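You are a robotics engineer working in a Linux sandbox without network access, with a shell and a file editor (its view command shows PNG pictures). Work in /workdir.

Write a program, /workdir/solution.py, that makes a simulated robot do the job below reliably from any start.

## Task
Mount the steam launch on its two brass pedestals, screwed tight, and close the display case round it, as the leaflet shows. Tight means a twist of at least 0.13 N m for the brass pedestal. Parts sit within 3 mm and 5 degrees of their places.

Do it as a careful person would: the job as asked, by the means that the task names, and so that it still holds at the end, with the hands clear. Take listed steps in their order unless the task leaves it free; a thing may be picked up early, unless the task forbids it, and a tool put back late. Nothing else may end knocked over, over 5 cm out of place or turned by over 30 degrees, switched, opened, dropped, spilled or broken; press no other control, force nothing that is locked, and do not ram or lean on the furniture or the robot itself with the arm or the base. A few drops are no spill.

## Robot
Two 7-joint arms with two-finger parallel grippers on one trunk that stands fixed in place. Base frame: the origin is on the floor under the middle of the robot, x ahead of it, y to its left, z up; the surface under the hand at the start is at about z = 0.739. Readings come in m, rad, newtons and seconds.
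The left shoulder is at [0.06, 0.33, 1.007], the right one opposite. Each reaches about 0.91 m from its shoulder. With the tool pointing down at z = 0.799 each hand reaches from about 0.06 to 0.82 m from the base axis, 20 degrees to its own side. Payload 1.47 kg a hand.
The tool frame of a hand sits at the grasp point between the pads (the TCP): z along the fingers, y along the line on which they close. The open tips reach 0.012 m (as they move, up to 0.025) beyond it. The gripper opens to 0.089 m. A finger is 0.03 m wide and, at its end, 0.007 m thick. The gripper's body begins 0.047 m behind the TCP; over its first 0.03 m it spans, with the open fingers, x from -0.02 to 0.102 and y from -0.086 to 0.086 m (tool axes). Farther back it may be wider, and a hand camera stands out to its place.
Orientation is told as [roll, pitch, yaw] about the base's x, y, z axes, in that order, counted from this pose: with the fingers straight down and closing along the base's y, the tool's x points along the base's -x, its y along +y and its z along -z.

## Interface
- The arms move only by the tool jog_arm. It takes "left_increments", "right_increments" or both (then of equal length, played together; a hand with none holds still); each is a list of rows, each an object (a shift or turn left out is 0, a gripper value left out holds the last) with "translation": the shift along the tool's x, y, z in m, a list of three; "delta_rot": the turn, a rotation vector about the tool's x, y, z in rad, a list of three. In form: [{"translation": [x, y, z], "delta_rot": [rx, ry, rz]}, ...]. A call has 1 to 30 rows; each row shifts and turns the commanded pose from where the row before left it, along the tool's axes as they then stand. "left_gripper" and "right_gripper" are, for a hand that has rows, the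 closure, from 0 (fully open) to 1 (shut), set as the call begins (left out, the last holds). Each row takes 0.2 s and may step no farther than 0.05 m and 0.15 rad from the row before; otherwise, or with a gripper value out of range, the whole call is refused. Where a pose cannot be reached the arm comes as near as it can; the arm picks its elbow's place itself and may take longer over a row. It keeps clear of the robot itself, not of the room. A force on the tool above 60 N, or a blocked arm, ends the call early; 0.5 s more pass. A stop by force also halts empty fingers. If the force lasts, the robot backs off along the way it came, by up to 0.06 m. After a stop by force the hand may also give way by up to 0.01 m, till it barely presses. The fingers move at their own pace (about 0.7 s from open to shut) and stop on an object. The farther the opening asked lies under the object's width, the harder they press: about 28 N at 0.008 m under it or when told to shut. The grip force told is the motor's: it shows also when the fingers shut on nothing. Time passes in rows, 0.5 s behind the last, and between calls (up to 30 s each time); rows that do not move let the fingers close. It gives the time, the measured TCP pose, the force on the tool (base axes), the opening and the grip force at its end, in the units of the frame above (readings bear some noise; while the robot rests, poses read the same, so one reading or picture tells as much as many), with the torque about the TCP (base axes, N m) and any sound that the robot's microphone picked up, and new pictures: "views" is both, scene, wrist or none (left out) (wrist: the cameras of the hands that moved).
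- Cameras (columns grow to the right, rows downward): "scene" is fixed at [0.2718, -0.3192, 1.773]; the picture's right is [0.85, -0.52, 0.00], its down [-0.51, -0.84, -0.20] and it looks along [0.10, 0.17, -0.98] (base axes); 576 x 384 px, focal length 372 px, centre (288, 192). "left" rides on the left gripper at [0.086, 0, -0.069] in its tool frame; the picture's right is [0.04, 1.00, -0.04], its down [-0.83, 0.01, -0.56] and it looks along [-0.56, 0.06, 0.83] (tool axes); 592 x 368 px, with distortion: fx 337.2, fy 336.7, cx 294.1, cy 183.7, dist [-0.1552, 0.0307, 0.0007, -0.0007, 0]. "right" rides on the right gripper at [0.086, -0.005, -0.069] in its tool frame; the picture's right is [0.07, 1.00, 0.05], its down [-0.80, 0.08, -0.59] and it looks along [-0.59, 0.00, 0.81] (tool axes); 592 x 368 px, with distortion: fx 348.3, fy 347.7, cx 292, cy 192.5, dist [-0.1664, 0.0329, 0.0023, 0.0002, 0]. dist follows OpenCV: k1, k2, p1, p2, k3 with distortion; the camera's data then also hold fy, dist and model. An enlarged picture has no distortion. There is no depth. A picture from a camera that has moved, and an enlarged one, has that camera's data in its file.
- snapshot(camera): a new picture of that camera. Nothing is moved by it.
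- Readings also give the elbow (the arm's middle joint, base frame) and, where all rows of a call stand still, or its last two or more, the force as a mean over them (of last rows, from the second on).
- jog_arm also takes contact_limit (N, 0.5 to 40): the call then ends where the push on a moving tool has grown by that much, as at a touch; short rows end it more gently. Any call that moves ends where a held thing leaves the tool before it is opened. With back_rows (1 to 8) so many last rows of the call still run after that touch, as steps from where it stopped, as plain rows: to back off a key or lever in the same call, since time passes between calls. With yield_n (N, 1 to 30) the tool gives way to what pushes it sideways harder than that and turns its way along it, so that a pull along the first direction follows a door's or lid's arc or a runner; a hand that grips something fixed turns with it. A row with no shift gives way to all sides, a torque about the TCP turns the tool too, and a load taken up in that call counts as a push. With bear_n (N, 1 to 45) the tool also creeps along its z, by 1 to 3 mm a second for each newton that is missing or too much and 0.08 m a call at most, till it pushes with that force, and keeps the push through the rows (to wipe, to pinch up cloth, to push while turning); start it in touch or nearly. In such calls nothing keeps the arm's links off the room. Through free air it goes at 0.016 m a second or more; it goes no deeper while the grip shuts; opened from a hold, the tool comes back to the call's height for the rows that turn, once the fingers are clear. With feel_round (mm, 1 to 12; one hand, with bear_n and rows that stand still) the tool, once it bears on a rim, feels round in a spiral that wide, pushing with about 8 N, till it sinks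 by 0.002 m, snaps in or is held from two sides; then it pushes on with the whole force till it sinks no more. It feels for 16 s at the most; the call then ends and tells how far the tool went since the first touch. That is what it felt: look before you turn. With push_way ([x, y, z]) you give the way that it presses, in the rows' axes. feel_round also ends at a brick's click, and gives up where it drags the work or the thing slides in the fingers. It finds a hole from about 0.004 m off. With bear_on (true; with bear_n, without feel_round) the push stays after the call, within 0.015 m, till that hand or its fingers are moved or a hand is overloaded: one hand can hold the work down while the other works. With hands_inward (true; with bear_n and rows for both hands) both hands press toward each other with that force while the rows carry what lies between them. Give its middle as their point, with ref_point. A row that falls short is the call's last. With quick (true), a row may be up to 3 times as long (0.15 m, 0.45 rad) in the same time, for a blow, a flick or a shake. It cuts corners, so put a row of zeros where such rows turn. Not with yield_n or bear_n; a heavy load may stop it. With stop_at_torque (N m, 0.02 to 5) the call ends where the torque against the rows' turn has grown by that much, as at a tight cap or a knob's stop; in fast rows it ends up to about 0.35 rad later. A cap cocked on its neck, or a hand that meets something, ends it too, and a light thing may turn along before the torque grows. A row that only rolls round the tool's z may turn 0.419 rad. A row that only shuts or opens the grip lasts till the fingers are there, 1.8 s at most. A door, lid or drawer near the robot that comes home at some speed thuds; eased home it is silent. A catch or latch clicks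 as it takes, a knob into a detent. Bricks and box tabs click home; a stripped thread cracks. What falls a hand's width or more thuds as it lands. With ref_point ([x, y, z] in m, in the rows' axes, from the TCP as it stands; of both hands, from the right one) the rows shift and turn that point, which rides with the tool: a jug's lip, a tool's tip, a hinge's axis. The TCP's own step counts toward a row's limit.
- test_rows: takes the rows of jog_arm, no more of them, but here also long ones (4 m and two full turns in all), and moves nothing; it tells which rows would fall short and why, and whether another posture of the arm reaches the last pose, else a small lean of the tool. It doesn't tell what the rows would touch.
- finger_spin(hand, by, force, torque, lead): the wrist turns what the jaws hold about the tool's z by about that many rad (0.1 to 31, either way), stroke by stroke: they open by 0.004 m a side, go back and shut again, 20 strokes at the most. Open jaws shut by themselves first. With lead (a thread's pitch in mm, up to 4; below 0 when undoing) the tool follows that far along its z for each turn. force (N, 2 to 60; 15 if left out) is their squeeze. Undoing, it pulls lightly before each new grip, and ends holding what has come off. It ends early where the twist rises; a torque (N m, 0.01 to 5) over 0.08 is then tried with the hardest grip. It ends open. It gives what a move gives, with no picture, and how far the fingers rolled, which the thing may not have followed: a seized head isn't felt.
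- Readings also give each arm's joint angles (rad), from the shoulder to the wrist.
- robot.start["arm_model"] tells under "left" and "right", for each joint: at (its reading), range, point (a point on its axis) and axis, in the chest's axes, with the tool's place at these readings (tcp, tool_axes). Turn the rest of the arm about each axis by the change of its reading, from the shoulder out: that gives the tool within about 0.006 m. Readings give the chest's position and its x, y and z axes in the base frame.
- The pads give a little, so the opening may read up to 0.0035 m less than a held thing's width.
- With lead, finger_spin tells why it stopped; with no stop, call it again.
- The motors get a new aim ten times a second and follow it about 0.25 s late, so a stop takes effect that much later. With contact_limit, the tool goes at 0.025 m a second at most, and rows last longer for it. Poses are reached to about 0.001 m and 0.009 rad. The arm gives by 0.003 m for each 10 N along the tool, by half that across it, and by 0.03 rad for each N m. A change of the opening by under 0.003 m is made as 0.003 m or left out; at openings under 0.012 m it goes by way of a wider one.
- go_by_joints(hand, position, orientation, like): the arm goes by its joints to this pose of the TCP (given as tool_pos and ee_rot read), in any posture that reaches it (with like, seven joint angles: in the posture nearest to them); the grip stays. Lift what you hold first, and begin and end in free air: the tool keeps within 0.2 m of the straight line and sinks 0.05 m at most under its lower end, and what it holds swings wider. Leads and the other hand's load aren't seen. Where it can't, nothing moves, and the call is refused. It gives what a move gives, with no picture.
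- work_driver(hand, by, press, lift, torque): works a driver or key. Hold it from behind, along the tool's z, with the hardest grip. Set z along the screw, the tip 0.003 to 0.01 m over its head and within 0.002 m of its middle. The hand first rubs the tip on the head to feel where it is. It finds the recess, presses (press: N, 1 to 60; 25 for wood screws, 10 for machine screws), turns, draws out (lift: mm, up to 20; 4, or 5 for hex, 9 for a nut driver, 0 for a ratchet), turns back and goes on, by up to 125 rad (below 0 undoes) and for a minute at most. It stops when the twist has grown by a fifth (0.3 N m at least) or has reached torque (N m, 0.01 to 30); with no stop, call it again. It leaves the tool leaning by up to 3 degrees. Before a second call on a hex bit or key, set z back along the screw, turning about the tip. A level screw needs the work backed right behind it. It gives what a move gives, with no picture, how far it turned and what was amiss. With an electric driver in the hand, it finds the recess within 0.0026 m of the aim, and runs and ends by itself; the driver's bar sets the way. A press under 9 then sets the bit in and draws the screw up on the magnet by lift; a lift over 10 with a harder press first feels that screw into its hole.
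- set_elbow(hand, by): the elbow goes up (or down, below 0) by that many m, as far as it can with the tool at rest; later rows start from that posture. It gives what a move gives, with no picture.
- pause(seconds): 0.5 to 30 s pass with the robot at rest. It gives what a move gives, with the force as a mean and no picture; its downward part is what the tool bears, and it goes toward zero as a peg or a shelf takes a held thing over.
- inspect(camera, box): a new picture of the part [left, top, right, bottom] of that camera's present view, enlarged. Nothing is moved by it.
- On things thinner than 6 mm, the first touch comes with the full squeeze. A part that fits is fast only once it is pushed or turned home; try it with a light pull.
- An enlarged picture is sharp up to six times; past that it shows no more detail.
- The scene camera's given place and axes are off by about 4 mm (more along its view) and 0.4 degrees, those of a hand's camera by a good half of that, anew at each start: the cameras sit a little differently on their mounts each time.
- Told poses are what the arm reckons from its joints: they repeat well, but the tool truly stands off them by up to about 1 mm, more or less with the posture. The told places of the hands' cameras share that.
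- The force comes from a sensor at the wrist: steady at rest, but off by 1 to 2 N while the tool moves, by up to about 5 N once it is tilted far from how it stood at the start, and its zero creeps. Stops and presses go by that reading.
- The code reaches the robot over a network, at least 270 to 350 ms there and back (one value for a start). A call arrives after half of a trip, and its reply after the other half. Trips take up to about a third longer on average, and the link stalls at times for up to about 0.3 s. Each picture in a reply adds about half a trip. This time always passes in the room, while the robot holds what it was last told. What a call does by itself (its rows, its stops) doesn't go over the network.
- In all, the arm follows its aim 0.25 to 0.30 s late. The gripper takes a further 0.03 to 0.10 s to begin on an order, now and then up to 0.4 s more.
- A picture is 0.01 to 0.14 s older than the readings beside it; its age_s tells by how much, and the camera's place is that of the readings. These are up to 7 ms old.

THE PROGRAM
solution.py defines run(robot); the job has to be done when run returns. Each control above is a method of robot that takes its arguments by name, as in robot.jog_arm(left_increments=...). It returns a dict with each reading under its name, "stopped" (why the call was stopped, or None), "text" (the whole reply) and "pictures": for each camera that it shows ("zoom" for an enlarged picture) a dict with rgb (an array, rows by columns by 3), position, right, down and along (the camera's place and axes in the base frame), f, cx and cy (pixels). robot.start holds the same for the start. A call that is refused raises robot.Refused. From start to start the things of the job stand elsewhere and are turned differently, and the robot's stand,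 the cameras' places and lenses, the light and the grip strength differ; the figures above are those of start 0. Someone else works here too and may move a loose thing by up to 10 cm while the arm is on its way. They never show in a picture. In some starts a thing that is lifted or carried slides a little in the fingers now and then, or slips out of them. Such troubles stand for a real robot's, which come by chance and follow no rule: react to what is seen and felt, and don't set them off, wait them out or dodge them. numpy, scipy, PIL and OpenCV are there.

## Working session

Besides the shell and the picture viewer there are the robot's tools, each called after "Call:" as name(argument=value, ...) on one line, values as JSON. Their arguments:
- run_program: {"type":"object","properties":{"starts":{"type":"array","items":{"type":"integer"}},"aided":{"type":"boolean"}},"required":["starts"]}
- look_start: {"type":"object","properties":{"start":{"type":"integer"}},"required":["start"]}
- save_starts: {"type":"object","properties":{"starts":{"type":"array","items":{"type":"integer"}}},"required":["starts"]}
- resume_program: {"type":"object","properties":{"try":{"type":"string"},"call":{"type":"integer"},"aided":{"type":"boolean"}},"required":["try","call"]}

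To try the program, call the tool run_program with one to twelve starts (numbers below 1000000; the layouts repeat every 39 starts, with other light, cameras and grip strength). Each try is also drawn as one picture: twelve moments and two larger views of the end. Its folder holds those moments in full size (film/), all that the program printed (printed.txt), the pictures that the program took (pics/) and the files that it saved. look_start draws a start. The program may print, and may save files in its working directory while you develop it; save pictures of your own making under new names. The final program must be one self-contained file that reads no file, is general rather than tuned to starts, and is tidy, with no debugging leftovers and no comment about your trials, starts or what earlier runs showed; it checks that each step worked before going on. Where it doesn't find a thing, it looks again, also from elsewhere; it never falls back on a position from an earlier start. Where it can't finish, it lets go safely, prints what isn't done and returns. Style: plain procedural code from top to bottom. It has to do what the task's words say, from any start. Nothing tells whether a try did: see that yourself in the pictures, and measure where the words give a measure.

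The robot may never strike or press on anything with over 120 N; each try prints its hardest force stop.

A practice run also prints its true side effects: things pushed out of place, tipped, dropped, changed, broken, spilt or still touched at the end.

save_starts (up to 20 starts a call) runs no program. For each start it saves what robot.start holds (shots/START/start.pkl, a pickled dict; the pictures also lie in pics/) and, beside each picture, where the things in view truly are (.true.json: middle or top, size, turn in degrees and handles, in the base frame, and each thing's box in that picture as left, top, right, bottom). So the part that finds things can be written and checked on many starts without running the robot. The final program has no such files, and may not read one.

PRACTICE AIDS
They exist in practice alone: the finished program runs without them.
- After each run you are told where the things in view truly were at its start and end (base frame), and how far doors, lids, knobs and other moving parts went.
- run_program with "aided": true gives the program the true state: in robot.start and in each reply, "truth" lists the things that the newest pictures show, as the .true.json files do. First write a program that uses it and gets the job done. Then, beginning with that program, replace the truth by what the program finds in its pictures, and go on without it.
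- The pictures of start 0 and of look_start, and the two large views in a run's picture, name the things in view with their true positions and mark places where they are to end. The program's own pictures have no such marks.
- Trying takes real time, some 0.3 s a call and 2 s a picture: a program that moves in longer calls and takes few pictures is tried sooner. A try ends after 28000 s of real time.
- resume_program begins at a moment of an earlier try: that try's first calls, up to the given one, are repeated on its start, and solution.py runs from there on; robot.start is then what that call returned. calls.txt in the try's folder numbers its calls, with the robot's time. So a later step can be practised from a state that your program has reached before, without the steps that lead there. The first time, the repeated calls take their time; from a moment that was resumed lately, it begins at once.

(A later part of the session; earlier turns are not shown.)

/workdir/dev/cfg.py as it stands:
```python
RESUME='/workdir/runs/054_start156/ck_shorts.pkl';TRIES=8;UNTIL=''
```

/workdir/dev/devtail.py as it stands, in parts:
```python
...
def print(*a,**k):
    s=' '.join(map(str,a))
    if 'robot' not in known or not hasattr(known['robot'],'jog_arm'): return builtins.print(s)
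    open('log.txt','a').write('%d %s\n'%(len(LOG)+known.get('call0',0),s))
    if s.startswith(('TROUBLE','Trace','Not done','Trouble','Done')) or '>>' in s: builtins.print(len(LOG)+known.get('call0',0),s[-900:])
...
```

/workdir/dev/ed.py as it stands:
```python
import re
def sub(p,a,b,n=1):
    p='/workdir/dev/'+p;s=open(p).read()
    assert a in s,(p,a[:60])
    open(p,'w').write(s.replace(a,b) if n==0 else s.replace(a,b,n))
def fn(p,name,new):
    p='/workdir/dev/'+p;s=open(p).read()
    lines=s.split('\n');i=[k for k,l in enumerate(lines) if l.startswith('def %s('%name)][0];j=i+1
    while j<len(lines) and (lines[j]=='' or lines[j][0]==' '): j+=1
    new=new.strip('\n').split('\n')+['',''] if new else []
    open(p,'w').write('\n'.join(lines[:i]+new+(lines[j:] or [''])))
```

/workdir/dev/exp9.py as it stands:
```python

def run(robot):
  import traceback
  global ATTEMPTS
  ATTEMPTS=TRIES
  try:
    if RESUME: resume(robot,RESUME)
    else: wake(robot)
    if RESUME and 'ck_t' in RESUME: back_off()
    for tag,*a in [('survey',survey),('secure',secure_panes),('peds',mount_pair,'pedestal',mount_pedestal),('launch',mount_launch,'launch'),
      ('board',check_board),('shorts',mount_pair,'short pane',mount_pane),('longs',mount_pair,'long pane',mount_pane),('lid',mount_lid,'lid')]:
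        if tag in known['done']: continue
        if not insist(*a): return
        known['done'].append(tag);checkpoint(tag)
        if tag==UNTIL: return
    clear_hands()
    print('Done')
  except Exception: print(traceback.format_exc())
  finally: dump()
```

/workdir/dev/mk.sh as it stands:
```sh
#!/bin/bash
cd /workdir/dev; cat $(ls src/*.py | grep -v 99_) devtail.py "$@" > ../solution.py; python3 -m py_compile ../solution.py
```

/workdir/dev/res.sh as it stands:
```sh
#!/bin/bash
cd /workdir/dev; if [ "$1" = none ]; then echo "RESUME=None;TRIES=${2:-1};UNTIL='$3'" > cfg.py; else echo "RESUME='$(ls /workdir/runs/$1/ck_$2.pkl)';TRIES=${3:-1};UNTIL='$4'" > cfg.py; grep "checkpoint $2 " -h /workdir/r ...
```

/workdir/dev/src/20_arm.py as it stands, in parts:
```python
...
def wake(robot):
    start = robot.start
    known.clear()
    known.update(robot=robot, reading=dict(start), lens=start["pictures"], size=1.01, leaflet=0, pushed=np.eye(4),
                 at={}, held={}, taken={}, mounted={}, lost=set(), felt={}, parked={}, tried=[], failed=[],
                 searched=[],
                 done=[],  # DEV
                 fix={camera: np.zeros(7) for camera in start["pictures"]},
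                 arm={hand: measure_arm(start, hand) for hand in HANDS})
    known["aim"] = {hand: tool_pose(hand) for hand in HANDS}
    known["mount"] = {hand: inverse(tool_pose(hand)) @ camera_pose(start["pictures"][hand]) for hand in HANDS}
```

```bash
cd /workdir/dev && ./lg 056_start149 454 520 'plan\|glance' | cut -c1-200| head -24; ./lg 057_start156 379 470 'plan\|glance\|measure' | head -40; ./lg 054_start156 173 215 | head -30;  ./lg 054_start148 310 325 | head
```

```text
465 search [477.49 404.67 779.98] [(0.68, 0.15, 'err [77.9 150.4 -74.9]'), (0.62, -0.07, 'err [-40. 160.8 -20.6]'), (0.63, 0.29, 'err [-0.4 1.1 4.1]')
470 measure long pane 2 left 0.75 err [0.6 0.2 2.6] 0.297
475 grip long pane 2 left 11.5 2.93 18.0 [-0.66 -2.32 -0.79] mm [11.9 2.7 -16.4] mrad [-1.2 -0.9 5.1]
479 watch ((0.37), array([0.44, 0.21, 1.09]))
483 watch base 0.91 [1.87 -0.25 0.89] mm [0.8 0.6 -5. ] mrad
483 in hand long pane 2 0.88 [2.71 -0. -1.07] mm [-0. -23.4 -0. ] mrad err [0.5 0.6 0. ]
485 watch base 0.92 [1.96 -0.12 0.83] mm [1.3 0.6 -4.6] mrad
485 in hand long pane 2 0.88 [0.28 -0. -0.52] mm [-0. -1.3 -0. ] mrad err [0.4 1.3 -0.1]
486 over [-0.23 0.28 4.53] mm [0. 2. -2.3] mrad
488 watch base 0.93 [1.89 -0.26 0.93] mm [0.6 0.6 -5.2] mrad
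488 in hand long pane 2 0.89 [0.63 -0. 0.37] mm [-0. 0.1 -0. ] mrad err [0.5 0.7 0.2]
488 feel (0, 0, 0) [-0.38 0.58 -9.7 ] mm [2.7 2.1 0.4] mrad [-0.4 0.1 -0.7] [-0.06, 0.05, -0.01]
499 down [0.61 0.62 0.19] mm [1.8 0.1 -1.2] mrad [-3.1 -1.4 5.2] [0.0, 0.13, 0.0]
506 confirm long pane 2 0.87 0.96 [0.03 0.1 0.14] mm [-0. -0.6 0.3] mrad
506 == checkpoint l2 call 506 t 1228.6 cpu 34 MB 416
506 == checkpoint longs call 506 t 1228.6 cpu 34 MB 416
510 measure lid left 0.98 err [1.2 0.6 -0.9] 1.0
515 grip lid left 21.1 21.14 0 [0.54 0.04 -0.22] mm [-5.1 -1.9 -5.2] mrad [0.1 0. -0.1]
517 in hand lid 0.97 [-0.15 0.29 0.14] mm [-6.4 1.8 -6.6] mrad err [0.9 -0. -0.2]
520 in hand lid 0.96 [0.22 -0.15 0.07] mm [0.3 0.2 0.6] mrad err [0.5 0.7 0.1]
389 grip long pane 1 left 2.9 2.87 0 [-0.29 -0.26 -0.35] mm [0.3 -2.8 -1.5] mrad [0.3 -0.2 0. ]
392 watch ((1.22), array([0.35, -0.26, 1.16]))
394 watch base 0.81 [1.24 -1.53 0.16] mm [0.5 -1.9 -1.1] mrad
394 in hand long pane 1 0.75 [0.2 0. -1.79] mm [0. 5. -0.] mrad err [0.4 -0.3 0. ]
397 watch base 0.82 [1.32 -1.35 -0.15] mm [0.7 -2.3 -0.4] mrad
397 in hand long pane 1 0.71 [-0.02 0. 1.01] mm [0. 3.9 -0. ] mrad err [-0.3 -1. 0.3]
398 over [0.08 0.06 5.42] mm [2. -0.8 6. ] mrad
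403 watch base 0.84 [1.21 -1.28 -0.26] mm [1.8 -1.6 -0.3] mrad
403 in hand long pane 1 0.68 [1.22 0. 0.54] mm [0. -13.3 -0. ] mrad err [0.2 -0.3 1.4]
403 feel (0, 0, 0) [0.68 -0.54 -9.84] mm [-4. -11.1 2. ] mrad [0.2 -0.1 -0.5] [0.02, 0.03, -0.03]
408 down [0.9 -0.13 1.12] mm [-2. -7.1 4. ] mrad [-0.8 0.9 5.7] [0.2, 0.12, -0.03]
415 confirm long pane 1 0.85 0.91 [0.07 0.16 -0.41] mm [0. -1.3 -1.5] mrad
415 == checkpoint l1 call 415 t 1042.5 cpu 12 MB 191
424 grip long pane 2 left 2.9 2.87 0 [0.69 -0.18 -0.02] mm [0.8 -2.6 2.1] mrad [0. -0.6 -0.3]
427 watch ((0.7), array([0.35, -0.15, 1.06]))
430 watch base 0.81 [-0.11 -1.01 -0.95] mm [-1.1 -0.3 0.8] mrad
430 in hand long pane 2 0.88 [1.25 -0. -2.07] mm [0. -6.8 0. ] mrad err [0.2 -0.4 -0.7]
433 watch base 0.88 [-0.01 -0.96 -1.18] mm [-1.6 -0.3 2.1] mrad
433 in hand long pane 2 0.82 [-1.65 0. 0.73] mm [0. 9.8 -0. ] mrad err [-2.2 -0.6 0.8]
434 over [-0.14 0.32 5.27] mm [0. -2.6 -1.8] mrad
436 watch base 0.87 [-0.15 -0.85 -1.09] mm [-0.1 0.1 0.6] mrad
436 in hand long pane 2 0.83 [1.48 -0. -0.6 ] mm [0. -4.9 0. ] mrad err [-0.3 -1. -0.7]
436 feel (0, 0, 0) [0.65 0.2 -10.93] mm [-2. -6.5 -1.8] mrad [0.1 0.1 -0.5] [0.1, 0.11, 0.04]
441 down [1.2 0.65 -0.76] mm [-0. -7.5 -0.8] mrad [-0.1 0.8 3.7] [-0.03, 0.08, 0.02]
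448 confirm long pane 2 0.82 0.92 [-0.49 0.09 0.05] mm [-0. -2.2 -0.6] mrad
448 == checkpoint l2 call 448 t 1109.3 cpu 23 MB 213
448 == checkpoint longs call 448 t 1109.3 cpu 23 MB 213
458 grip lid right 20.9 20.74 0 [-0.26 0.09 0.21] mm [1. -4.3 -2. ] mrad [-0.6 -0.2 0.9]
460 in hand lid 0.96 [-0.22 -0.49 -0.69] mm [-10.5 -0.6 -2. ] mrad err [-0.5 0. -0.1]
463 in hand lid 0.95 [-0.07 0.2 -0.55] mm [1.4 0.6 -0.4] mrad err [-0.7 -0. -1.3]
464 over [-0.67 -0.08 4.85] mm [0.2 -7. 2.8] mrad
468 in hand lid 0.95 [0.1 -0.12 0.75] mm [-7.6 5.9 -0.5] mrad err [-1.1 -0.2 -0.3]
468 feel (0, 0, 0) [-0.05 -0.12 -6.5 ] mm [-5.4 1. 1.3] mrad [-1.2 -0.6 4.5] [0.02, -0.05, 0.07]
173 measure pedestal 2 left 0.93 err [0.4 -0.7 0.1] 0.001
173 plan pedestal 2 []
173 plan pedestal 2 []
173 Trouble: there is no way to carry the pedestal 2
177 measure pedestal 2 left 0.93 err [0.3 -1.2 0.4] -0.002
177 plan pedestal 2 []
177 plan pedestal 2 [('right', -2.79, 1.52)]
183 glance pedestal 2 [0.92] [0.57 -0.23 -0.54] mm [0. 0. 0.] mrad err [-0.3 -0.8 0.2]
186 grip pedestal 2 right 23.5 23.79 0 [0.85 0.14 -0.07] mm [2.4 1.1 -0.2] mrad [-0.3 0.2 0.3]
190 down -0.0 [0. -0.23 0.64] mm [-2. 2.5 0.3] mrad [-0.7 -0.4 2.5]
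198 measure pedestal 2 right 0.89 err [-1.7 -0.4 -0.7] -0.009
198 plan pedestal 2 [('right', -1.28, 0.0), ('left', -1.44, 0.0)]
201 glance pedestal 2 [0.96] [-0.69 -0.28 -0.88] mm [-0. -0. 0.] mrad err [-0.9 -1.2 -1. ]
204 grip pedestal 2 right 23.5 23.79 0 [0.64 0.37 0.05] mm [-1.9 0.9 5.7] mrad [-0.2 -0.2 0.3]
208 down 0.85 [-0.15 -0.19 -1.6 ] mm [-0.1 1.2 1.9] mrad [-0.8 0.3 2.3]
315 measure launch right 0.92 err [-0.1 0.5 0.3] 1.0
315 plan launch [('right', -0.0, 0.0), ('left', -0.21, 0.0), ('left', -1.01, 1.0)]
318 glance launch [0.87] [0.11 -0.04 0.02] mm [0. -0. 0.] mrad err [-0. 0.4 0.3]
321 grip launch right 45.3 46.1 0 [-0.38 0.08 1.06] mm [2.3 6.4 -3.1] mrad [-0.2 -0.3 0.2]
321 inward launch 67.25 52.25 0.7 0.25
322 [322] >> right hand out of reach, approached as far as the arm can: row 6 (row 6: the arm is stretched; short by 0.005 m and 0.0 rad)
324 glance base [0.94, 0.92] [-0.13 0.7 -0. ] mm [0. 0. -0.6] mrad err [0.3 0.4 -0.1]
325 in hand launch 0.87 [-0.02 0.66 -0.76] mm [7.7 4.8 0.9] mrad err [-0.1 0.6 0.1]
```

```bash
cd /workdir && ls -d runs/*_start14 runs/*_start53 runs/*_start5 runs/*_start44 runs/*start131 runs/*start122 2>/dev/null; for d in runs/*_start14 runs/*_start53 runs/*_start5; do echo == $d; ls $d | tr '\n' ' '; tail -3 $d/printed.txt | cut -c1-200; tail -2 $d/calls.txt; done 2>&1 | head -50; ls dev | tr '\n' ' '; ls shots | tr '\n' ' '
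```

```text
runs/045_start53
== runs/*_start14
ls: cannot access 'runs/*_start14': No such file or directory
tail: cannot open 'runs/*_start14/printed.txt' for reading: No such file or directory
tail: cannot open 'runs/*_start14/calls.txt' for reading: No such file or directory
== runs/045_start53
calls.txt ck_board.pkl ck_end.pkl ck_l1.pkl ck_l2.pkl ck_launch.pkl ck_lid.pkl ck_longs.pkl ck_p1.pkl ck_p2.pkl ck_peds.pkl ck_s1.pkl ck_s2.pkl ck_secure.pkl ck_shorts.pkl ck_survey.pkl film.png log.txt printed.txt solution.py 464 Done
463 1075.7 s inspect
464 1079.7 s jog_arm
== runs/*_start5
ls: cannot access 'runs/*_start5': No such file or directory
tail: cannot open 'runs/*_start5/printed.txt' for reading: No such file or directory
tail: cannot open 'runs/*_start5/calls.txt' for reading: No such file or directory
carries.py cfg.py common.py devtail.py drops.pkl ed.py exp1.py exp10.py exp11.py exp12.py exp13.py exp14.py exp2.py exp3.py exp4.py exp5.py exp6.py exp7.py exp8.py exp9.py exp_body.py final.sh ih_collect.py ih_eval.py ih_eval2.py ih_rule.py lg lib.py lib0.py m1.py m2.py m3.py m4.py meas.py mk.sh mont.py moves.py paneset.py panetest.py pedset.py pedtest.py pedtest2.py r rep.pkl res.sh searchset.py searchtest.py shapes0.py show.py src t1.py t2.py t3.py t4.py t5.py t6.py t7.py t8.py t9.py undef.py 0 1 10 11 1170 1171 12 13 15 16 17 18 19 2 20 21 22 23 24 25 26 27 28 29 3 30 31 32 33 34 35 36 37 38 39 4 40 41 42 43 45 51 53 54 6 7 78 79 8 80 81 9 
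```

```bash
cd /workdir/dev && python3 - <<'E'
from ed import *
sub('src/20_arm.py','''felt={}, parked={}, tried=[], failed=[],
                 searched=[],
''','''felt={}, parked={},
                 tried=[], failed=[], searched=[],
''')
E
grep -n '"felt"' src/*.py; ./final.sh; cp -r src /tmp/src_057; grep -n "print" ../solution.py
```

```text
src/35_things.py:67:    return [slab(156.4, 369.5, -BOARD_THICKNESS, 0, "felt"), *(block(xs, ys, (0, 20.5), "oak") for xs, ys in blocks)]
src/45_colour.py:4:PAINTS = {"felt": ((0, 0, 0), (0.025, 0.025, 0.18)), "mahogany": ((0.46, 0.12, -0.2), (0.13, 0.12, 0.3)),
src/45_colour.py:43:    felt = known["felt"].get(view["camera"], (-0.14, 0.11, 4.45))
src/45_colour.py:44:    some = some[np.all(np.abs(some - felt) < (0.1 if view["camera"] in known["felt"] else 0.2, 0.22, 0.4), 1)]
src/45_colour.py:50:        known["felt"].setdefault(view["camera"], felt)
src/45_colour.py:91:            if solid["paint"] in PAINTS and solid["paint"] != "felt":
src/50_fit.py:8:HIDING_NOTHING = ("glass", "window", "felt")
unused ['run', 'skin_of']
2550 /workdir/solution.py
2501:        print(f"Trouble: {trouble}")
2550:    print("Not done, still to be mounted: " + ", ".join(missing) if missing else "Done: the launch is in its case.")
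```

Call:
run_program(starts=[160,162,163,164,165,166,167,168,169,171,172,173])

```text
start 160: the program ran to its end; ended at 1042 s after 477 calls; force stops 0; side effects: none; picture: runs/058_start160/film.png
truly, at the start (base frame, m): display case base middle [0.552, 0.136, 0.824], turned -99.0 degrees; model steam launch middle [0.363, 0.03, 0.795], turned -96.0 degrees; display case lid middle [0.597, -0.212, 0.771], turned 107.0 degrees; long pane middle [0.52, 0.454, 0.817], turned 1.0 degrees; short pane middle [0.592, 0.371, 0.817], turned 1.0 degrees; long pane middle [0.521, 0.418, 0.817], turned 1.0 degrees; short pane middle [0.593, 0.336, 0.817], turned 1.0 degrees; brass pedestal middle [0.35, 0.251, 0.767], turned -23.0 degrees; brass pedestal middle [0.462, -0.191, 0.767], turned -17.0 degrees; display case project board middle [0.509, 0.122, 0.76], turned -89.0 degrees
truly, at the end (base frame, m): display case base middle [0.552, 0.136, 0.824], turned -99.0 degrees; model steam launch middle [0.552, 0.136, 0.835], turned -99.0 degrees; display case lid middle [0.552, 0.136, 0.903], turned -99.0 degrees; long pane middle [0.603, 0.128, 0.835], turned -99.0 degrees; short pane middle [0.532, 0.004, 0.835], turned -9.0 degrees; long pane middle [0.501, 0.144, 0.835], turned -99.0 degrees; short pane middle [0.572, 0.267, 0.835], turned -9.0 degrees
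Done: the launch is in its case.

start 162: the program ran to its end; ended at 1092 s after 449 calls; force stops 0; side effects: none; picture: runs/058_start162/film.png
truly, at the start (base frame, m): display case base middle [0.6, 0.079, 0.82], turned -76.0 degrees; model steam launch middle [0.401, 0.241, 0.792], turned 90.0 degrees; display case lid middle [0.605, -0.276, 0.768], turned -91.0 degrees; long pane middle [0.536, 0.412, 0.813], turned 6.0 degrees; short pane middle [0.613, 0.337, 0.813], turned 6.0 degrees; long pane middle [0.54, 0.377, 0.813], turned 6.0 degrees; short pane middle [0.617, 0.304, 0.813], turned 6.0 degrees; brass pedestal middle [0.452, 0.002, 0.765], turned -36.0 degrees; brass pedestal middle [0.48, -0.092, 0.765], turned 73.0 degrees; display case project board middle [0.553, 0.087, 0.757], turned -84.0 degrees
truly, at the end (base frame, m): display case base middle [0.602, 0.08, 0.82], turned -76.0 degrees; model steam launch middle [0.602, 0.079, 0.831], turned -76.0 degrees; display case lid middle [0.601, 0.079, 0.898], turned 104.0 degrees; long pane middle [0.651, 0.092, 0.831], turned -76.0 degrees; short pane middle [0.635, -0.046, 0.831], turned 14.0 degrees; long pane middle [0.553, 0.067, 0.831], turned -76.0 degrees; short pane middle [0.57, 0.206, 0.831], turned 15.0 degrees
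Done: the launch is in its case.

start 163: the program ran to its end; ended at 1197 s after 516 calls; force stops 0; side effects: none; picture: runs/058_start163/film.png
truly, at the start (base frame, m): display case base middle [0.554, 0.054, 0.828], turned -91.0 degrees; model steam launch middle [0.372, 0.19, 0.799], turned 53.0 degrees; display case lid middle [0.398, -0.242, 0.775], turned 147.0 degrees; long pane middle [0.556, 0.36, 0.82], turned -9.0 degrees; short pane middle [0.61, 0.267, 0.82], turned -9.0 degrees; long pane middle [0.55, 0.326, 0.82], turned -9.0 degrees; short pane middle [0.605, 0.234, 0.82], turned -9.0 degrees; brass pedestal middle [0.321, -0.057, 0.771], turned 49.0 degrees; brass pedestal middle [0.406, -0.117, 0.771], turned 3.0 degrees; display case project board middle [0.485, 0.041, 0.764], turned -99.0 degrees
truly, at the end (base frame, m): display case base middle [0.555, 0.055, 0.828], turned -92.0 degrees; model steam launch middle [0.555, 0.055, 0.838], turned -92.0 degrees; display case lid middle [0.556, 0.054, 0.905], turned -92.0 degrees; long pane middle [0.606, 0.053, 0.838], turned -92.0 degrees; short pane middle [0.56, 0.186, 0.838], turned -2.0 degrees; long pane middle [0.505, 0.057, 0.838], turned -92.0 degrees; short pane middle [0.551, -0.076, 0.838], turned -2.0 degrees; brass pedestal middle [0.557, 0.099, 0.796], turned 165.0 degrees; brass pedestal middle [0.554, 0.011, 0.796], turned -85.0 degrees
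Trouble: the short pane 2 slipped out of the fingers
Done: the launch is in its case.

start 164: the program ran to its end; ended at 1008 s after 426 calls; force stops 0; side effects: none; picture: runs/058_start164/film.png
truly, at the start (base frame, m): display case base middle [0.565, 0.17, 0.823], turned 111.0 degrees; model steam launch middle [0.417, 0.221, 0.801], turned 98.0 degrees; display case lid middle [0.556, -0.097, 0.774], turned -166.0 degrees; long pane middle [0.484, 0.485, 0.816], turned 8.0 degrees; short pane middle [0.559, 0.416, 0.816], turned 8.0 degrees; long pane middle [0.489, 0.452, 0.816], turned 8.0 degrees; short pane middle [0.563, 0.383, 0.816], turned 8.0 degrees; brass pedestal middle [0.344, 0.039, 0.759], turned -160.0 degrees; brass pedestal middle [0.493, 0.004, 0.77], turned 19.0 degrees; display case project board middle [0.507, 0.177, 0.763], turned -82.0 degrees
truly, at the end (base frame, m): display case base middle [0.567, 0.171, 0.823], turned 110.0 degrees; model steam launch middle [0.566, 0.171, 0.833], turned 110.0 degrees; display case lid middle [0.566, 0.171, 0.897], turned -70.0 degrees; long pane middle [0.612, 0.188, 0.833], turned -70.0 degrees; short pane middle [0.61, 0.055, 0.833], turned 20.0 degrees; long pane middle [0.521, 0.155, 0.833], turned -70.0 degrees; short pane middle [0.524, 0.287, 0.833], turned 20.0 degrees
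Done: the launch is in its case.

start 165: the program ran to its end; ended at 1074 s after 430 calls; force stops 0; side effects: none; picture: runs/058_start165/film.png
truly, at the start (base frame, m): display case base middle [0.584, -0.239, 0.814], turned -95.0 degrees; model steam launch middle [0.416, 0.002, 0.785], turned 77.0 degrees; display case lid middle [0.447, -0.515, 0.762], turned 149.0 degrees; long pane middle [0.606, 0.171, 0.807], turned -11.0 degrees; short pane middle [0.656, 0.076, 0.807], turned -11.0 degrees; long pane middle [0.599, 0.136, 0.807], turned -11.0 degrees; short pane middle [0.65, 0.043, 0.807], turned -11.0 degrees; brass pedestal middle [0.392, -0.207, 0.758], turned -55.0 degrees; brass pedestal middle [0.399, -0.292, 0.758], turned 9.0 degrees; display case project board middle [0.522, -0.145, 0.751], turned -101.0 degrees
truly, at the end (base frame, m): display case base middle [0.584, -0.24, 0.814], turned -95.0 degrees; model steam launch middle [0.585, -0.24, 0.824], turned -95.0 degrees; display case lid middle [0.585, -0.24, 0.892], turned 85.0 degrees; long pane middle [0.534, -0.236, 0.824], turned -95.0 degrees; short pane middle [0.572, -0.37, 0.824], turned -5.0 degrees; long pane middle [0.635, -0.245, 0.824], turned -95.0 degrees; short pane middle [0.597, -0.11, 0.824], turned -5.0 degrees; brass pedestal middle [0.58, -0.284, 0.783], turned -139.0 degrees; brass pedestal middle [0.589, -0.196, 0.783], turned 73.0 degrees
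Done: the launch is in its case.

start 166: the program ran to its end; ended at 1066 s after 451 calls; force stops 0; side effects: none; picture: runs/058_start166/film.png
truly, at the start (base frame, m): display case base middle [0.571, 0.063, 0.82], turned 123.0 degrees; model steam launch middle [0.395, 0.087, 0.798], turned 102.0 degrees; display case lid middle [0.58, -0.245, 0.77], turned 26.0 degrees; long pane middle [0.442, 0.362, 0.813], turned 12.0 degrees; short pane middle [0.523, 0.299, 0.813], turned 12.0 degrees; long pane middle [0.449, 0.329, 0.813], turned 12.0 degrees; short pane middle [0.53, 0.265, 0.813], turned 12.0 degrees; brass pedestal middle [0.326, 0.123, 0.766], turned 46.0 degrees; brass pedestal middle [0.441, -0.194, 0.766], turned -70.0 degrees; display case project board middle [0.49, 0.05, 0.759], turned -78.0 degrees; display case leaflet middle [0.779, 0.22, 0.876], turned -74.0 degrees
truly, at the end (base frame, m): display case base middle [0.571, 0.062, 0.82], turned 123.0 degrees; model steam launch middle [0.571, 0.062, 0.831], turned 123.0 degrees; display case lid middle [0.571, 0.062, 0.896], turned -57.0 degrees; long pane middle [0.613, 0.089, 0.83], turned -57.0 degrees; short pane middle [0.503, 0.169, 0.83], turned 33.0 degrees; long pane middle [0.53, 0.035, 0.83], turned -57.0 degrees; short pane middle [0.64, -0.044, 0.83], turned -147.0 degrees; brass pedestal middle [0.548, 0.098, 0.79], turned -3.0 degrees; brass pedestal middle [0.594, 0.026, 0.79], turned 175.0 degrees; blue club t-shirt middle [0.617, 0.628, 0.782], its own corners (two of the hem, then the upper outer ends) [[0.604, 0.707, 0.749], [0.638, 0.637, 0.748], [0.525, 0.59, 0.748], [0.675, 0.703, 0.75]], the middle of its top edge [0.586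, 0.526, 0.749], 17% lying open; laundry basket middle [0.605, 0.634, 0.787], turned -167.0 degrees
Done: the launch is in its case.

start 167: the program ran to its end; ended at 936 s after 423 calls; force stops 0; side effects: none; picture: runs/058_start167/film.png
truly, at the start (base frame, m): display case base middle [0.519, 0.045, 0.816], turned 51.0 degrees; model steam launch middle [0.334, 0.13, 0.786], turned 66.0 degrees; display case lid middle [0.475, -0.287, 0.763], turned -95.0 degrees; long pane middle [0.504, 0.373, 0.808], turned -4.0 degrees; short pane middle [0.567, 0.284, 0.808], turned -4.0 degrees; long pane middle [0.501, 0.337, 0.808], turned -4.0 degrees; short pane middle [0.565, 0.248, 0.808], turned -4.0 degrees; brass pedestal middle [0.298, -0.031, 0.759], turned -72.0 degrees; brass pedestal middle [0.375, -0.106, 0.762], turned -67.0 degrees; display case project board middle [0.462, 0.043, 0.751], turned -94.0 degrees; display case leaflet middle [0.787, 0.025, 0.867], turned -89.0 degrees
truly, at the end (base frame, m): display case base middle [0.52, 0.044, 0.816], turned 51.0 degrees; model steam launch middle [0.52, 0.044, 0.826], turned 51.0 degrees; display case lid middle [0.519, 0.044, 0.895], turned -129.0 degrees; long pane middle [0.56, 0.012, 0.826], turned -129.0 degrees; short pane middle [0.436, -0.059, 0.826], turned -39.0 degrees; long pane middle [0.48, 0.077, 0.826], turned 51.0 degrees; short pane middle [0.604, 0.147, 0.826], turned -39.0 degrees; brass pedestal middle [0.492, 0.009, 0.784], turned 68.0 degrees; brass pedestal middle [0.548, 0.079, 0.784], turned 140.0 degrees
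Done: the launch is in its case.

start 168: the program ran to its end; ended at 1130 s after 471 calls; force stops 0; side effects: none; picture: runs/058_start168/film.png
truly, at the start (base frame, m): display case base middle [0.649, 0.063, 0.819], turned -94.0 degrees; model steam launch middle [0.524, 0.022, 0.774], turned 68.0 degrees; display case lid middle [0.485, -0.253, 0.767], turned -2.0 degrees; long pane middle [0.626, 0.384, 0.812], turned -5.0 degrees; short pane middle [0.686, 0.295, 0.812], turned -5.0 degrees; long pane middle [0.623, 0.349, 0.812], turned -5.0 degrees; short pane middle [0.683, 0.261, 0.812], turned -5.0 degrees; brass pedestal middle [0.388, -0.017, 0.751], turned 103.0 degrees; brass pedestal middle [0.479, -0.099, 0.763], turned 93.0 degrees; display case project board middle [0.576, 0.061, 0.756], turned -95.0 degrees
truly, at the end (base frame, m): display case base middle [0.649, 0.064, 0.819], turned -94.0 degrees; model steam launch middle [0.65, 0.063, 0.829], turned -94.0 degrees; display case lid middle [0.649, 0.064, 0.897], turned 86.0 degrees; long pane middle [0.599, 0.067, 0.829], turned -94.0 degrees; short pane middle [0.639, -0.067, 0.829], turned -4.0 degrees; long pane middle [0.7, 0.06, 0.829], turned 86.0 degrees; short pane middle [0.66, 0.194, 0.829], turned -4.0 degrees; brass pedestal middle [0.653, 0.107, 0.788], turned 38.0 degrees
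Done: the launch is in its case.

start 169: the program ran to its end; ended at 1047 s after 451 calls; force stops 0; side effects: none; picture: runs/058_start169/film.png
truly, at the start (base frame, m): display case base middle [0.567, -0.042, 0.828], turned -85.0 degrees; model steam launch middle [0.411, 0.022, 0.805], turned 97.0 degrees; display case lid middle [0.587, -0.332, 0.776], turned -143.0 degrees; long pane middle [0.485, 0.298, 0.82], turned 7.0 degrees; short pane middle [0.562, 0.226, 0.82], turned 7.0 degrees; long pane middle [0.489, 0.264, 0.82], turned 7.0 degrees; short pane middle [0.566, 0.19, 0.82], turned 7.0 degrees; brass pedestal middle [0.364, -0.137, 0.772], turned 8.0 degrees; brass pedestal middle [0.436, -0.184, 0.775], turned 92.0 degrees; display case project board middle [0.505, -0.025, 0.765], turned -83.0 degrees; display case leaflet middle [0.83, 0.009, 0.881], turned -84.0 degrees
truly, at the end (base frame, m): display case base middle [0.567, -0.041, 0.828], turned -85.0 degrees; model steam launch middle [0.567, -0.041, 0.838], turned -85.0 degrees; display case lid middle [0.567, -0.041, 0.905], turned -85.0 degrees; long pane middle [0.516, -0.046, 0.838], turned -85.0 degrees; short pane middle [0.555, 0.088, 0.838], turned 5.0 degrees; long pane middle [0.617, -0.037, 0.838], turned 95.0 degrees; short pane middle [0.578, -0.171, 0.838], turned 5.0 degrees; brass pedestal middle [0.563, 0.002, 0.797], turned 25.0 degrees; brass pedestal middle [0.57, -0.085, 0.797], turned -15.0 degrees
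Trouble: the long pane 1 does not sit in its place
Done: the launch is in its case.

start 171: the program ran to its end; ended at 1007 s after 431 calls; force stops 0; side effects: none; picture: runs/058_start171/film.png
truly, at the start (base frame, m): display case base middle [0.49, -0.073, 0.816], turned -79.0 degrees; model steam launch middle [0.307, 0.134, 0.783], turned 45.0 degrees; display case lid middle [0.416, -0.313, 0.766], turned -173.0 degrees; long pane middle [0.464, 0.263, 0.809], turned -3.0 degrees; short pane middle [0.526, 0.181, 0.809], turned -3.0 degrees; long pane middle [0.462, 0.229, 0.809], turned -3.0 degrees; short pane middle [0.524, 0.147, 0.809], turned -3.0 degrees; brass pedestal middle [0.269, -0.113, 0.762], turned 64.0 degrees; brass pedestal middle [0.359, -0.192, 0.762], turned 68.0 degrees; display case project board middle [0.43, -0.05, 0.755], turned -93.0 degrees; display case leaflet middle [0.749, -0.155, 0.872], turned -93.0 degrees
truly, at the end (base frame, m): display case base middle [0.49, -0.072, 0.816], turned -79.0 degrees; model steam launch middle [0.491, -0.072, 0.826], turned -79.0 degrees; display case lid middle [0.491, -0.072, 0.891], turned -79.0 degrees; long pane middle [0.538, -0.062, 0.826], turned -79.0 degrees; short pane middle [0.466, 0.052, 0.826], turned 11.0 degrees; long pane middle [0.442, -0.081, 0.826], turned -79.0 degrees; short pane middle [0.515, -0.195, 0.826], turned 11.0 degrees; brass pedestal middle [0.482, -0.03, 0.786], turned 143.0 degrees
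Done: the launch is in its case.

start 172: the program ran to its end; ended at 1168 s after 418 calls; force stops 0; side effects: none; picture: runs/058_start172/film.png
truly, at the start (base frame, m): display case base middle [0.54, 0.021, 0.829], turned -81.0 degrees; model steam launch middle [0.313, 0.068, 0.8], turned 87.0 degrees; display case lid middle [0.517, -0.329, 0.777], turned 161.0 degrees; long pane middle [0.429, 0.331, 0.822], turned 11.0 degrees; short pane middle [0.512, 0.264, 0.822], turned 11.0 degrees; long pane middle [0.436, 0.297, 0.822], turned 11.0 degrees; short pane middle [0.519, 0.228, 0.822], turned 11.0 degrees; brass pedestal middle [0.448, -0.11, 0.773], turned 109.0 degrees; brass pedestal middle [0.4, -0.146, 0.776], turned 127.0 degrees; display case project board middle [0.473, 0.006, 0.765], turned -79.0 degrees; display case leaflet middle [0.784, 0.01, 0.881], turned -77.0 degrees
truly, at the end (base frame, m): display case base middle [0.54, 0.021, 0.829], turned -83.0 degrees; model steam launch middle [0.273, 0.061, 0.771], turned 100.0 degrees; display case lid middle [0.517, -0.337, 0.777], turned 161.0 degrees; long pane middle [0.437, 0.311, 0.822], turned 10.0 degrees; short pane middle [0.519, 0.243, 0.822], turned 10.0 degrees; long pane middle [0.443, 0.276, 0.822], turned 10.0 degrees; short pane middle [0.525, 0.208, 0.822], turned 10.0 degrees; brass pedestal middle [0.534, 0.065, 0.798], turned 139.0 degrees; brass pedestal middle [0.545, -0.022, 0.798], turned -48.0 degrees; blue club t-shirt middle [0.617, 0.587, 0.788], its own corners (two of the hem, then the upper outer ends) [[0.608, 0.668, 0.754], [0.638, 0.595, 0.754], [0.522, 0.555, 0.754], [0.679, 0.659, 0.756]], the middle of its top edge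 [0.579, 0.488, 0.754], 17% lying open; laundry basket middle [0.605, 0.594, 0.795], turned -171.0 degrees
Trouble: the left hand was stopped on its way down
Trouble: the left hand was stopped on its way down
Trouble: the left hand was stopped on its way down
Trouble: the left hand was stopped on its way down
Trouble: the left hand was stopped on its way down
Trouble: the left hand was stopped on its way down
Trouble: the left hand was stopped on its way down
Trouble: the left hand was stopped on its way down
Trouble: the left hand was stopped on its way down
Trouble: the left hand was stopped on its way down
Trouble: the left hand was stopped on its way down
Trouble: the left hand was stopped on its way down
Trouble: the left hand was stopped on its way down
Trouble: the left hand was stopped on its way down
Not done, still to be mounted: launch, long pane 1, long pane 2, short pane 1, short pane 2, lid

start 173: the program ran to its end; ended at 1111 s after 465 calls; force stops 0; side effects: none; picture: runs/058_start173/film.png
truly, at the start (base frame, m): display case base middle [0.581, 0.078, 0.816], turned 113.0 degrees; model steam launch middle [0.315, 0.1, 0.775], turned -68.0 degrees; display case lid middle [0.569, -0.233, 0.764], turned 12.0 degrees; long pane middle [0.456, 0.355, 0.809], turned 12.0 degrees; short pane middle [0.541, 0.288, 0.809], turned 12.0 degrees; long pane middle [0.463, 0.321, 0.809], turned 12.0 degrees; short pane middle [0.548, 0.254, 0.809], turned 12.0 degrees; brass pedestal middle [0.374, -0.084, 0.76], turned -54.0 degrees; brass pedestal middle [0.544, -0.133, 0.76], turned -53.0 degrees; display case project board middle [0.506, 0.03, 0.752], turned -78.0 degrees
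truly, at the end (base frame, m): display case base middle [0.581, 0.077, 0.816], turned 113.0 degrees; model steam launch middle [0.581, 0.077, 0.827], turned 113.0 degrees; display case lid middle [0.581, 0.077, 0.894], turned -67.0 degrees; long pane middle [0.628, 0.098, 0.827], turned -67.0 degrees; short pane middle [0.53, 0.198, 0.827], turned 23.0 degrees; long pane middle [0.534, 0.057, 0.827], turned -67.0 degrees; short pane middle [0.633, -0.044, 0.827], turned 23.0 degrees; brass pedestal middle [0.564, 0.118, 0.785], turned 150.0 degrees; blue club t-shirt middle [0.621, 0.596, 0.775], its own corners (two of the hem, then the upper outer ends) [[0.607, 0.676, 0.741], [0.642, 0.606, 0.741], [0.529, 0.558, 0.741], [0.678, 0.672, 0.743]], the middle of its top edge [0.591, 0.495, 0.741], 17% lying open; laundry basket middle [0.609, 0.603, 0.782], turned -167.0 degrees
Trouble: the pedestal 2 slipped out of the fingers
Done: the launch is in its case.
```

View /workdir/runs/058_start172/film.png

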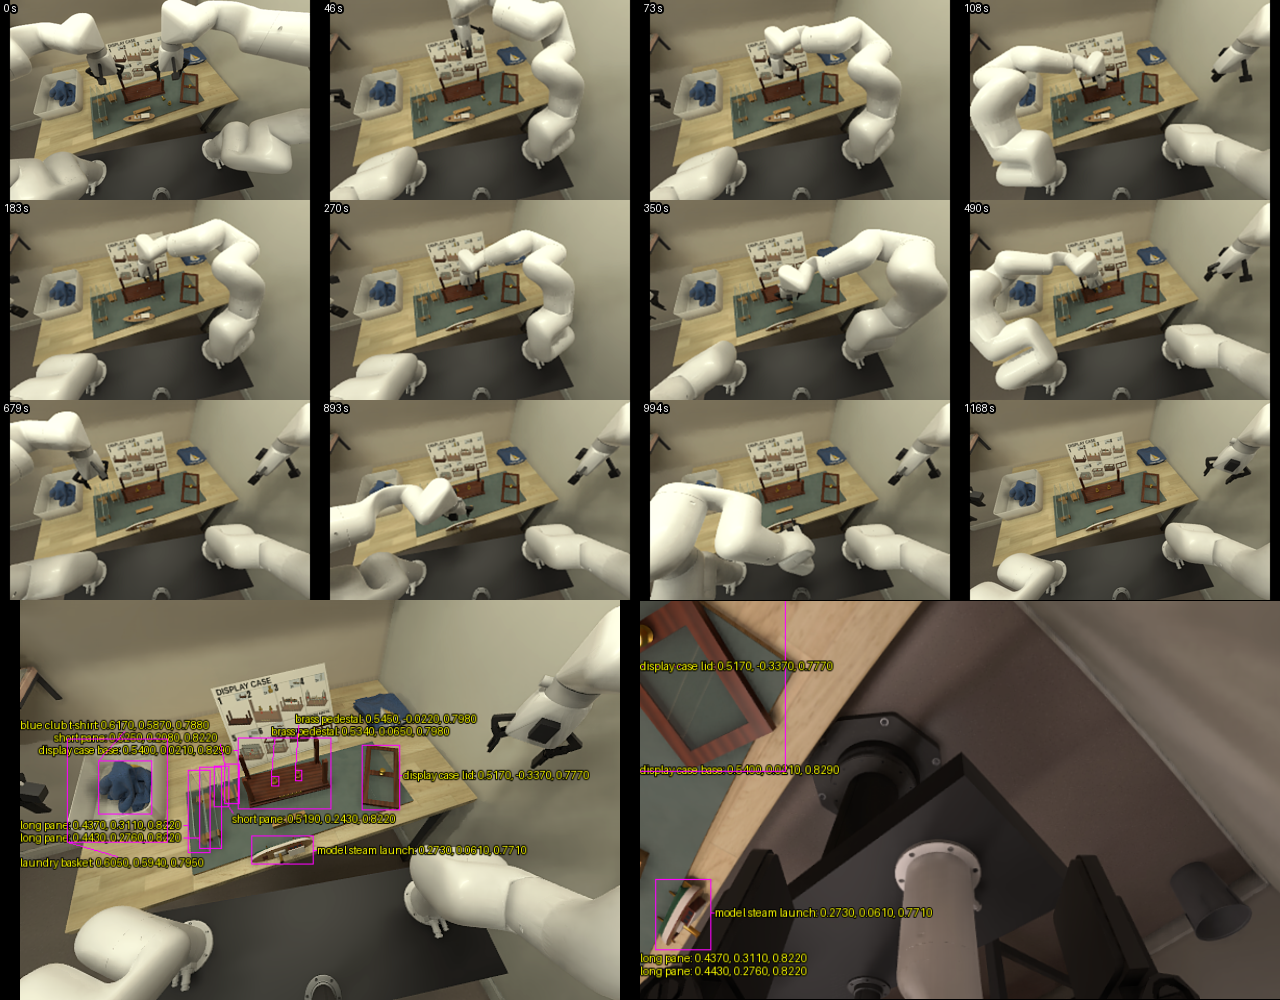

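```bash
cd /workdir/runs/058_start172; cp ../../solution.py /tmp/solution_058.py; cp ../../solution.py ../../dev/solution_058.keep; ls . film; ls pics | tail -40 | tr '\n' ' '; sed -n '205,262p' calls.txt | tr '\n' ';'
```

```text
.:
calls.txt
film
film.png
pics
printed.txt
solution.py

film:
00_0s.png
01_46s.png
02_73s.png
03_108s.png
04_183s.png
05_270s.png
06_350s.png
07_490s.png
08_679s.png
09_893s.png
10_994s.png
11_1168s.png
397_zoom.json 397_zoom.png 402_zoom.json 402_zoom.png 404_zoom.json 404_zoom.png 409_zoom.json 409_zoom.png 415_left.json 415_left.png 420_right.json 420_right.png 423_zoom.json 423_zoom.png 425_zoom.json 425_zoom.png 429_zoom.json 429_zoom.png 435_zoom.json 435_zoom.png 437_zoom.json 437_zoom.png 439_zoom.json 439_zoom.png 445_left.json 445_left.png 448_right.json 448_right.png 452_zoom.json 452_zoom.png 454_zoom.json 454_zoom.png 457_zoom.json 457_zoom.png 462_zoom.json 462_zoom.png 464_zoom.json 464_zoom.png 466_zoom.json 466_zoom.png 205 549.0 s jog_arm;206 550.9 s jog_arm;207 552.6 s jog_arm;208 552.9 s inspect;209 553.6 s inspect;210 555.3 s jog_arm;211 560.4 s jog_arm;212 562.4 s go_by_joints;213 567.4 s jog_arm;214 569.9 s go_by_joints;215 571.2 s jog_arm;216 571.5 s inspect;217 576.2 s jog_arm;218 576.5 s inspect;219 585.0 s jog_arm;220 586.3 s jog_arm;221 590.9 s jog_arm;222 592.8 s go_by_joints;223 596.1 s jog_arm;224 596.4 s inspect;225 597.8 s jog_arm;226 599.4 s jog_arm;227 600.7 s jog_arm;228 607.4 s jog_arm;229 607.7 s inspect;230 612.0 s jog_arm;231 612.3 s inspect;232 621.2 s jog_arm;233 621.6 s inspect;234 622.9 s jog_arm;235 624.5 s jog_arm;236 625.8 s jog_arm;237 633.1 s jog_arm;238 634.1 s jog_arm;239 634.5 s snapshot;240 640.2 s jog_arm;241 646.3 s jog_arm;242 646.6 s snapshot;243 655.8 s jog_arm;244 658.0 s go_by_joints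;245 662.7 s jog_arm;246 663.0 s inspect;247 665.5 s go_by_joints;248 672.3 s jog_arm;249 673.4 s jog_arm;250 673.7 s inspect;251 679.2 s jog_arm;252 679.6 s snapshot;253 683.0 s jog_arm;254 683.3 s snapshot;255 686.4 s jog_arm;256 686.7 s snapshot;257 693.9 s jog_arm;258 694.2 s inspect;259 699.3 s jog_arm;260 699.6 s inspect;261 704.2 s go_by_joints;262 708.1 s jog_arm;
```

```bash
cd /workdir/dev && ./res.sh none 3 launch; sed -n '58,125p' ../runs/058_start172/calls.txt | tr '\n' ';' | sed 's/ s / /g;s/jog_arm/j/g'; ls ../runs/058_start172/pics | grep png | head -40 | tr '\n' ' '
```

```text
58 141.3 j;59 141.6 snapshot;60 148.0 j;61 153.1 j;62 153.4 inspect;63 158.9 j;64 159.2 inspect;65 168.0 j;66 168.3 inspect;67 169.7 j;68 172.3 j;69 173.8 j;70 176.1 j;71 183.2 j;72 184.2 j;73 184.6 inspect;74 186.2 j;75 186.6 inspect;76 187.2 inspect;77 188.9 j;78 191.0 j;79 198.7 j;80 202.4 j;81 203.5 j;82 210.2 j;83 213.4 j;84 214.5 j;85 221.0 j;86 224.7 j;87 225.8 j;88 233.6 j;89 237.8 j;90 238.9 j;91 246.0 j;92 249.2 j;93 250.3 j;94 255.8 j;95 258.7 j;96 259.8 j;97 261.2 j;98 262.5 j;99 263.6 j;100 264.6 j;101 266.1 j;102 267.6 j;103 268.9 j;104 270.2 j;105 271.5 j;106 272.8 j;107 274.1 j;108 275.9 j;109 277.6 j;110 277.9 inspect;111 278.6 inspect;112 280.3 j;113 283.0 j;114 283.4 inspect;115 290.1 j;116 290.6 inspect;117 305.9 j;118 307.9 go_by_joints;119 313.0 j;120 314.5 j;121 314.8 inspect;122 316.1 j;123 318.6 j;124 320.0 j;125 321.5 j;000_left.png 000_right.png 000_scene.png 004_left.png 011_right.png 016_left.png 020_right.png 023_zoom.png 025_zoom.png 028_zoom.png 030_zoom.png 033_zoom.png 035_zoom.png 047_zoom.png 049_zoom.png 052_zoom.png 054_zoom.png 058_zoom.png 060_zoom.png 069_zoom.png 072_left.png 075_left.png 077_left.png 081_zoom.png 084_zoom.png 087_zoom.png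 095_zoom.png 097_zoom.png 098_zoom.png 138_zoom.png 139_zoom.png 142_zoom.png 145_zoom.png 151_zoom.png 167_zoom.png 170_zoom.png 175_zoom.png 195_zoom.png 197_zoom.png 202_zoom.png 
```

Call:
run_program(starts=[172], aided=true)

```text
start 172: the program ran to its end; ended at 547 s after 222 calls; force stops 0; side effects: none; picture: runs/059_start172/film.png
truly, at the start (base frame, m): display case base middle [0.54, 0.021, 0.829], turned -81.0 degrees; model steam launch middle [0.313, 0.068, 0.8], turned 87.0 degrees; display case lid middle [0.517, -0.329, 0.777], turned 161.0 degrees; long pane middle [0.429, 0.331, 0.822], turned 11.0 degrees; short pane middle [0.512, 0.264, 0.822], turned 11.0 degrees; long pane middle [0.436, 0.297, 0.822], turned 11.0 degrees; short pane middle [0.519, 0.228, 0.822], turned 11.0 degrees; brass pedestal middle [0.448, -0.11, 0.773], turned 109.0 degrees; brass pedestal middle [0.4, -0.146, 0.776], turned 127.0 degrees; display case project board middle [0.473, 0.006, 0.765], turned -79.0 degrees; display case leaflet middle [0.784, 0.01, 0.881], turned -77.0 degrees
truly, at the end (base frame, m): display case base middle [0.54, 0.021, 0.829], turned -82.0 degrees; model steam launch middle [0.541, 0.022, 0.839], turned -82.0 degrees; display case lid middle [0.517, -0.329, 0.777], turned 161.0 degrees; long pane middle [0.429, 0.33, 0.822], turned 11.0 degrees; short pane middle [0.512, 0.264, 0.822], turned 11.0 degrees; long pane middle [0.436, 0.296, 0.822], turned 11.0 degrees; short pane middle [0.519, 0.229, 0.822], turned 11.0 degrees; brass pedestal middle [0.547, -0.022, 0.798], turned -77.0 degrees; brass pedestal middle [0.534, 0.065, 0.798], turned -73.0 degrees; display case project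 board middle [0.473, 0.006, 0.765], turned -79.0 degrees; display case leaflet middle [0.784, 0.01, 0.881], turned -77.0 degrees; blue club t-shirt middle [0.617, 0.587, 0.788], its own corners (two of the hem, then the upper outer ends) [[0.608, 0.668, 0.754], [0.638, 0.595, 0.754], [0.522, 0.555, 0.754], [0.679, 0.659, 0.756]], the middle of its top edge [0.579, 0.488, 0.754], 17% lying open; laundry basket middle [0.605, 0.594, 0.795], turned -171.0 degrees
```

```bash
cd /workdir && cat > solution.py <<'E'
def run(robot):
    print(robot.start['text'])
E
grep -E "stroke|tight|on stud" runs/059_start172/log.txt | head -16 | cut -c1-150
```

```text
102    on stud [ 0.1  -0.06  3.07] mm [-0.4  2.1 -0. ] mrad [-2.4 -1.3  3.9]
103    stroke True [-0.14 -0.1   0.5 ] mm [   3.1    7.8 3139. ] mrad [-3.7 -2.4  7.5] 0.02 0.0245
106    stroke True [-0.31 -0.23  0.2 ] mm [  -7.8    3.1 3140. ] mrad [2.5 0.4 1.9] -0.03 0.0245
109    stroke True [-0.12  0.31  0.5 ] mm [    7.8    -3.1 -3136.2] mrad [ 2.  -0.4  2.9] 0.01 0.0245
112    stroke True [-0.51  0.24  0.4 ] mm [   -3.1    -4.7 -3130.2] mrad [-0.1 -0.7  3.5] -0.01 0.0245
115    stroke True [ 0.16 -0.55  0.3 ] mm [    3.2    -4.6 -3120.2] mrad [-1.9 -0.5  3.8] 0.0 0.0245
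118    stroke False [-0.31 -0.23  0.  ] mm [  -2.     1.2 2046. ] mrad [0.8 0.8 0.5] -0.1 0.0248
124    tight 0.11 [-2.9 -2.5  5.4] 0.0248
125    tight 0.12 [-2.8 -2.8  5.5] 0.0248
126    tight 0.14 [-2.8 -2.7  5.1] 0.0248
127    tight 0.15 [-3.  -2.7  5.3] 0.0248
128    tight 0.15 [-2.8 -2.6  5.1] 0.0248
129    tight 0.15 [-2.8 -2.6  5.2] 0.0248
130    tight 0.15 [-2.8 -2.9  5.3] 0.0248
131    tight 0.31 [-2.3 -3.2  4.9] 0.0248
157    on stud [ 0.37 -0.4   2.25] mm [-0.2 -3.   0. ] mrad [-4.1  2.2  4.9]
```

Call:
resume_program(try="058_start172", call=88, aided=true)

```text
start 172: the program ran to its end; ended at 234 s after 0 calls; force stops 0; side effects: pedestal is still touched; picture: runs/060_start172/film.png
truly, at the start (base frame, m): display case base middle [0.54, 0.021, 0.829], turned -81.0 degrees; model steam launch middle [0.313, 0.068, 0.8], turned 87.0 degrees; display case lid middle [0.517, -0.329, 0.777], turned 161.0 degrees; long pane middle [0.429, 0.331, 0.822], turned 11.0 degrees; short pane middle [0.512, 0.264, 0.822], turned 11.0 degrees; long pane middle [0.436, 0.297, 0.822], turned 11.0 degrees; short pane middle [0.519, 0.228, 0.822], turned 11.0 degrees; brass pedestal middle [0.448, -0.11, 0.773], turned 109.0 degrees; brass pedestal middle [0.4, -0.146, 0.776], turned 127.0 degrees; display case project board middle [0.473, 0.006, 0.765], turned -79.0 degrees; display case leaflet middle [0.784, 0.01, 0.881], turned -77.0 degrees
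truly, at the end (base frame, m): display case base middle [0.54, 0.021, 0.829], turned -82.0 degrees; model steam launch middle [0.313, 0.068, 0.8], turned 87.0 degrees; display case lid middle [0.517, -0.329, 0.777], turned 161.0 degrees; long pane middle [0.429, 0.331, 0.822], turned 11.0 degrees; short pane middle [0.512, 0.264, 0.822], turned 11.0 degrees; long pane middle [0.436, 0.297, 0.822], turned 11.0 degrees; short pane middle [0.519, 0.228, 0.822], turned 11.0 degrees; brass pedestal middle [0.448, -0.11, 0.773], turned 109.0 degrees; brass pedestal middle [0.546, -0.022, 0.798], turned -94.0 degrees; display case project board middle [0.473, 0.006, 0.765], turned -79.0 degrees; display case leaflet middle [0.784, 0.01, 0.881], turned -77.0 degrees; blue club t-shirt middle [0.617, 0.587, 0.788], its own corners (two of the hem, then the upper outer ends) [[0.608, 0.668, 0.754], [0.638, 0.595, 0.754], [0.522, 0.555, 0.754], [0.679, 0.659, 0.756]], the middle of its top edge [0.579, 0.488, 0.754], 17% lying open; laundry basket middle [0.605, 0.594, 0.795], turned -171.0 degrees
time_s: 233.6
left_tool_pos: [0.2977, 0.5303, 1.0669]
left_ee_rot: [0.0, 0.002, 2.7]
left_contact_force: [-0.2, 0.2, 0.3]
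left_wrist_torque: [-0.02, -0.03, -0.01]
left_grip_width: 0.0887
left_grasp_force: 0.1
left_joint angles: [0.112, -0.719, -0.56, 2.258, -0.356, 1.524, -0.754]
left_elbow: [-0.0951, 0.375, 1.2572]
right_tool_pos: [0.5468, -0.0226, 0.8094]
right_ee_rot: [-0.004, 0.004, -2.944]
right_contact_force: [0.7, 1.6, 4.1]
right_wrist_torque: [-0.08, 0.06, 0.01]
right_grip_width: 0.0245
right_grasp_force: 27.8
right_joint angles: [0.876, 0.567, -0.36, 1.778, 0.26, 0.838, 0.195]
right_elbow: [0.201, -0.1889, 1.2282]
right joints allow a turn about the tool's z of: [3.316, -4.014]
chest position: [-0.0001, 0.0001, 1.007]
chest axes: [[1.0, 0.0, 0.0001], [0.0, 1.0, 0.0], [-0.0001, 0.0, 1.0]]
head pan, tilt: [-0.168, 0.986]
```

```bash
cd /workdir && cat > solution.py <<'E'
def run(robot):
    print([l for l in robot.start['text'].split('\n') if not l.startswith(('left','chest'))])
E
```

```text
(no output)
```

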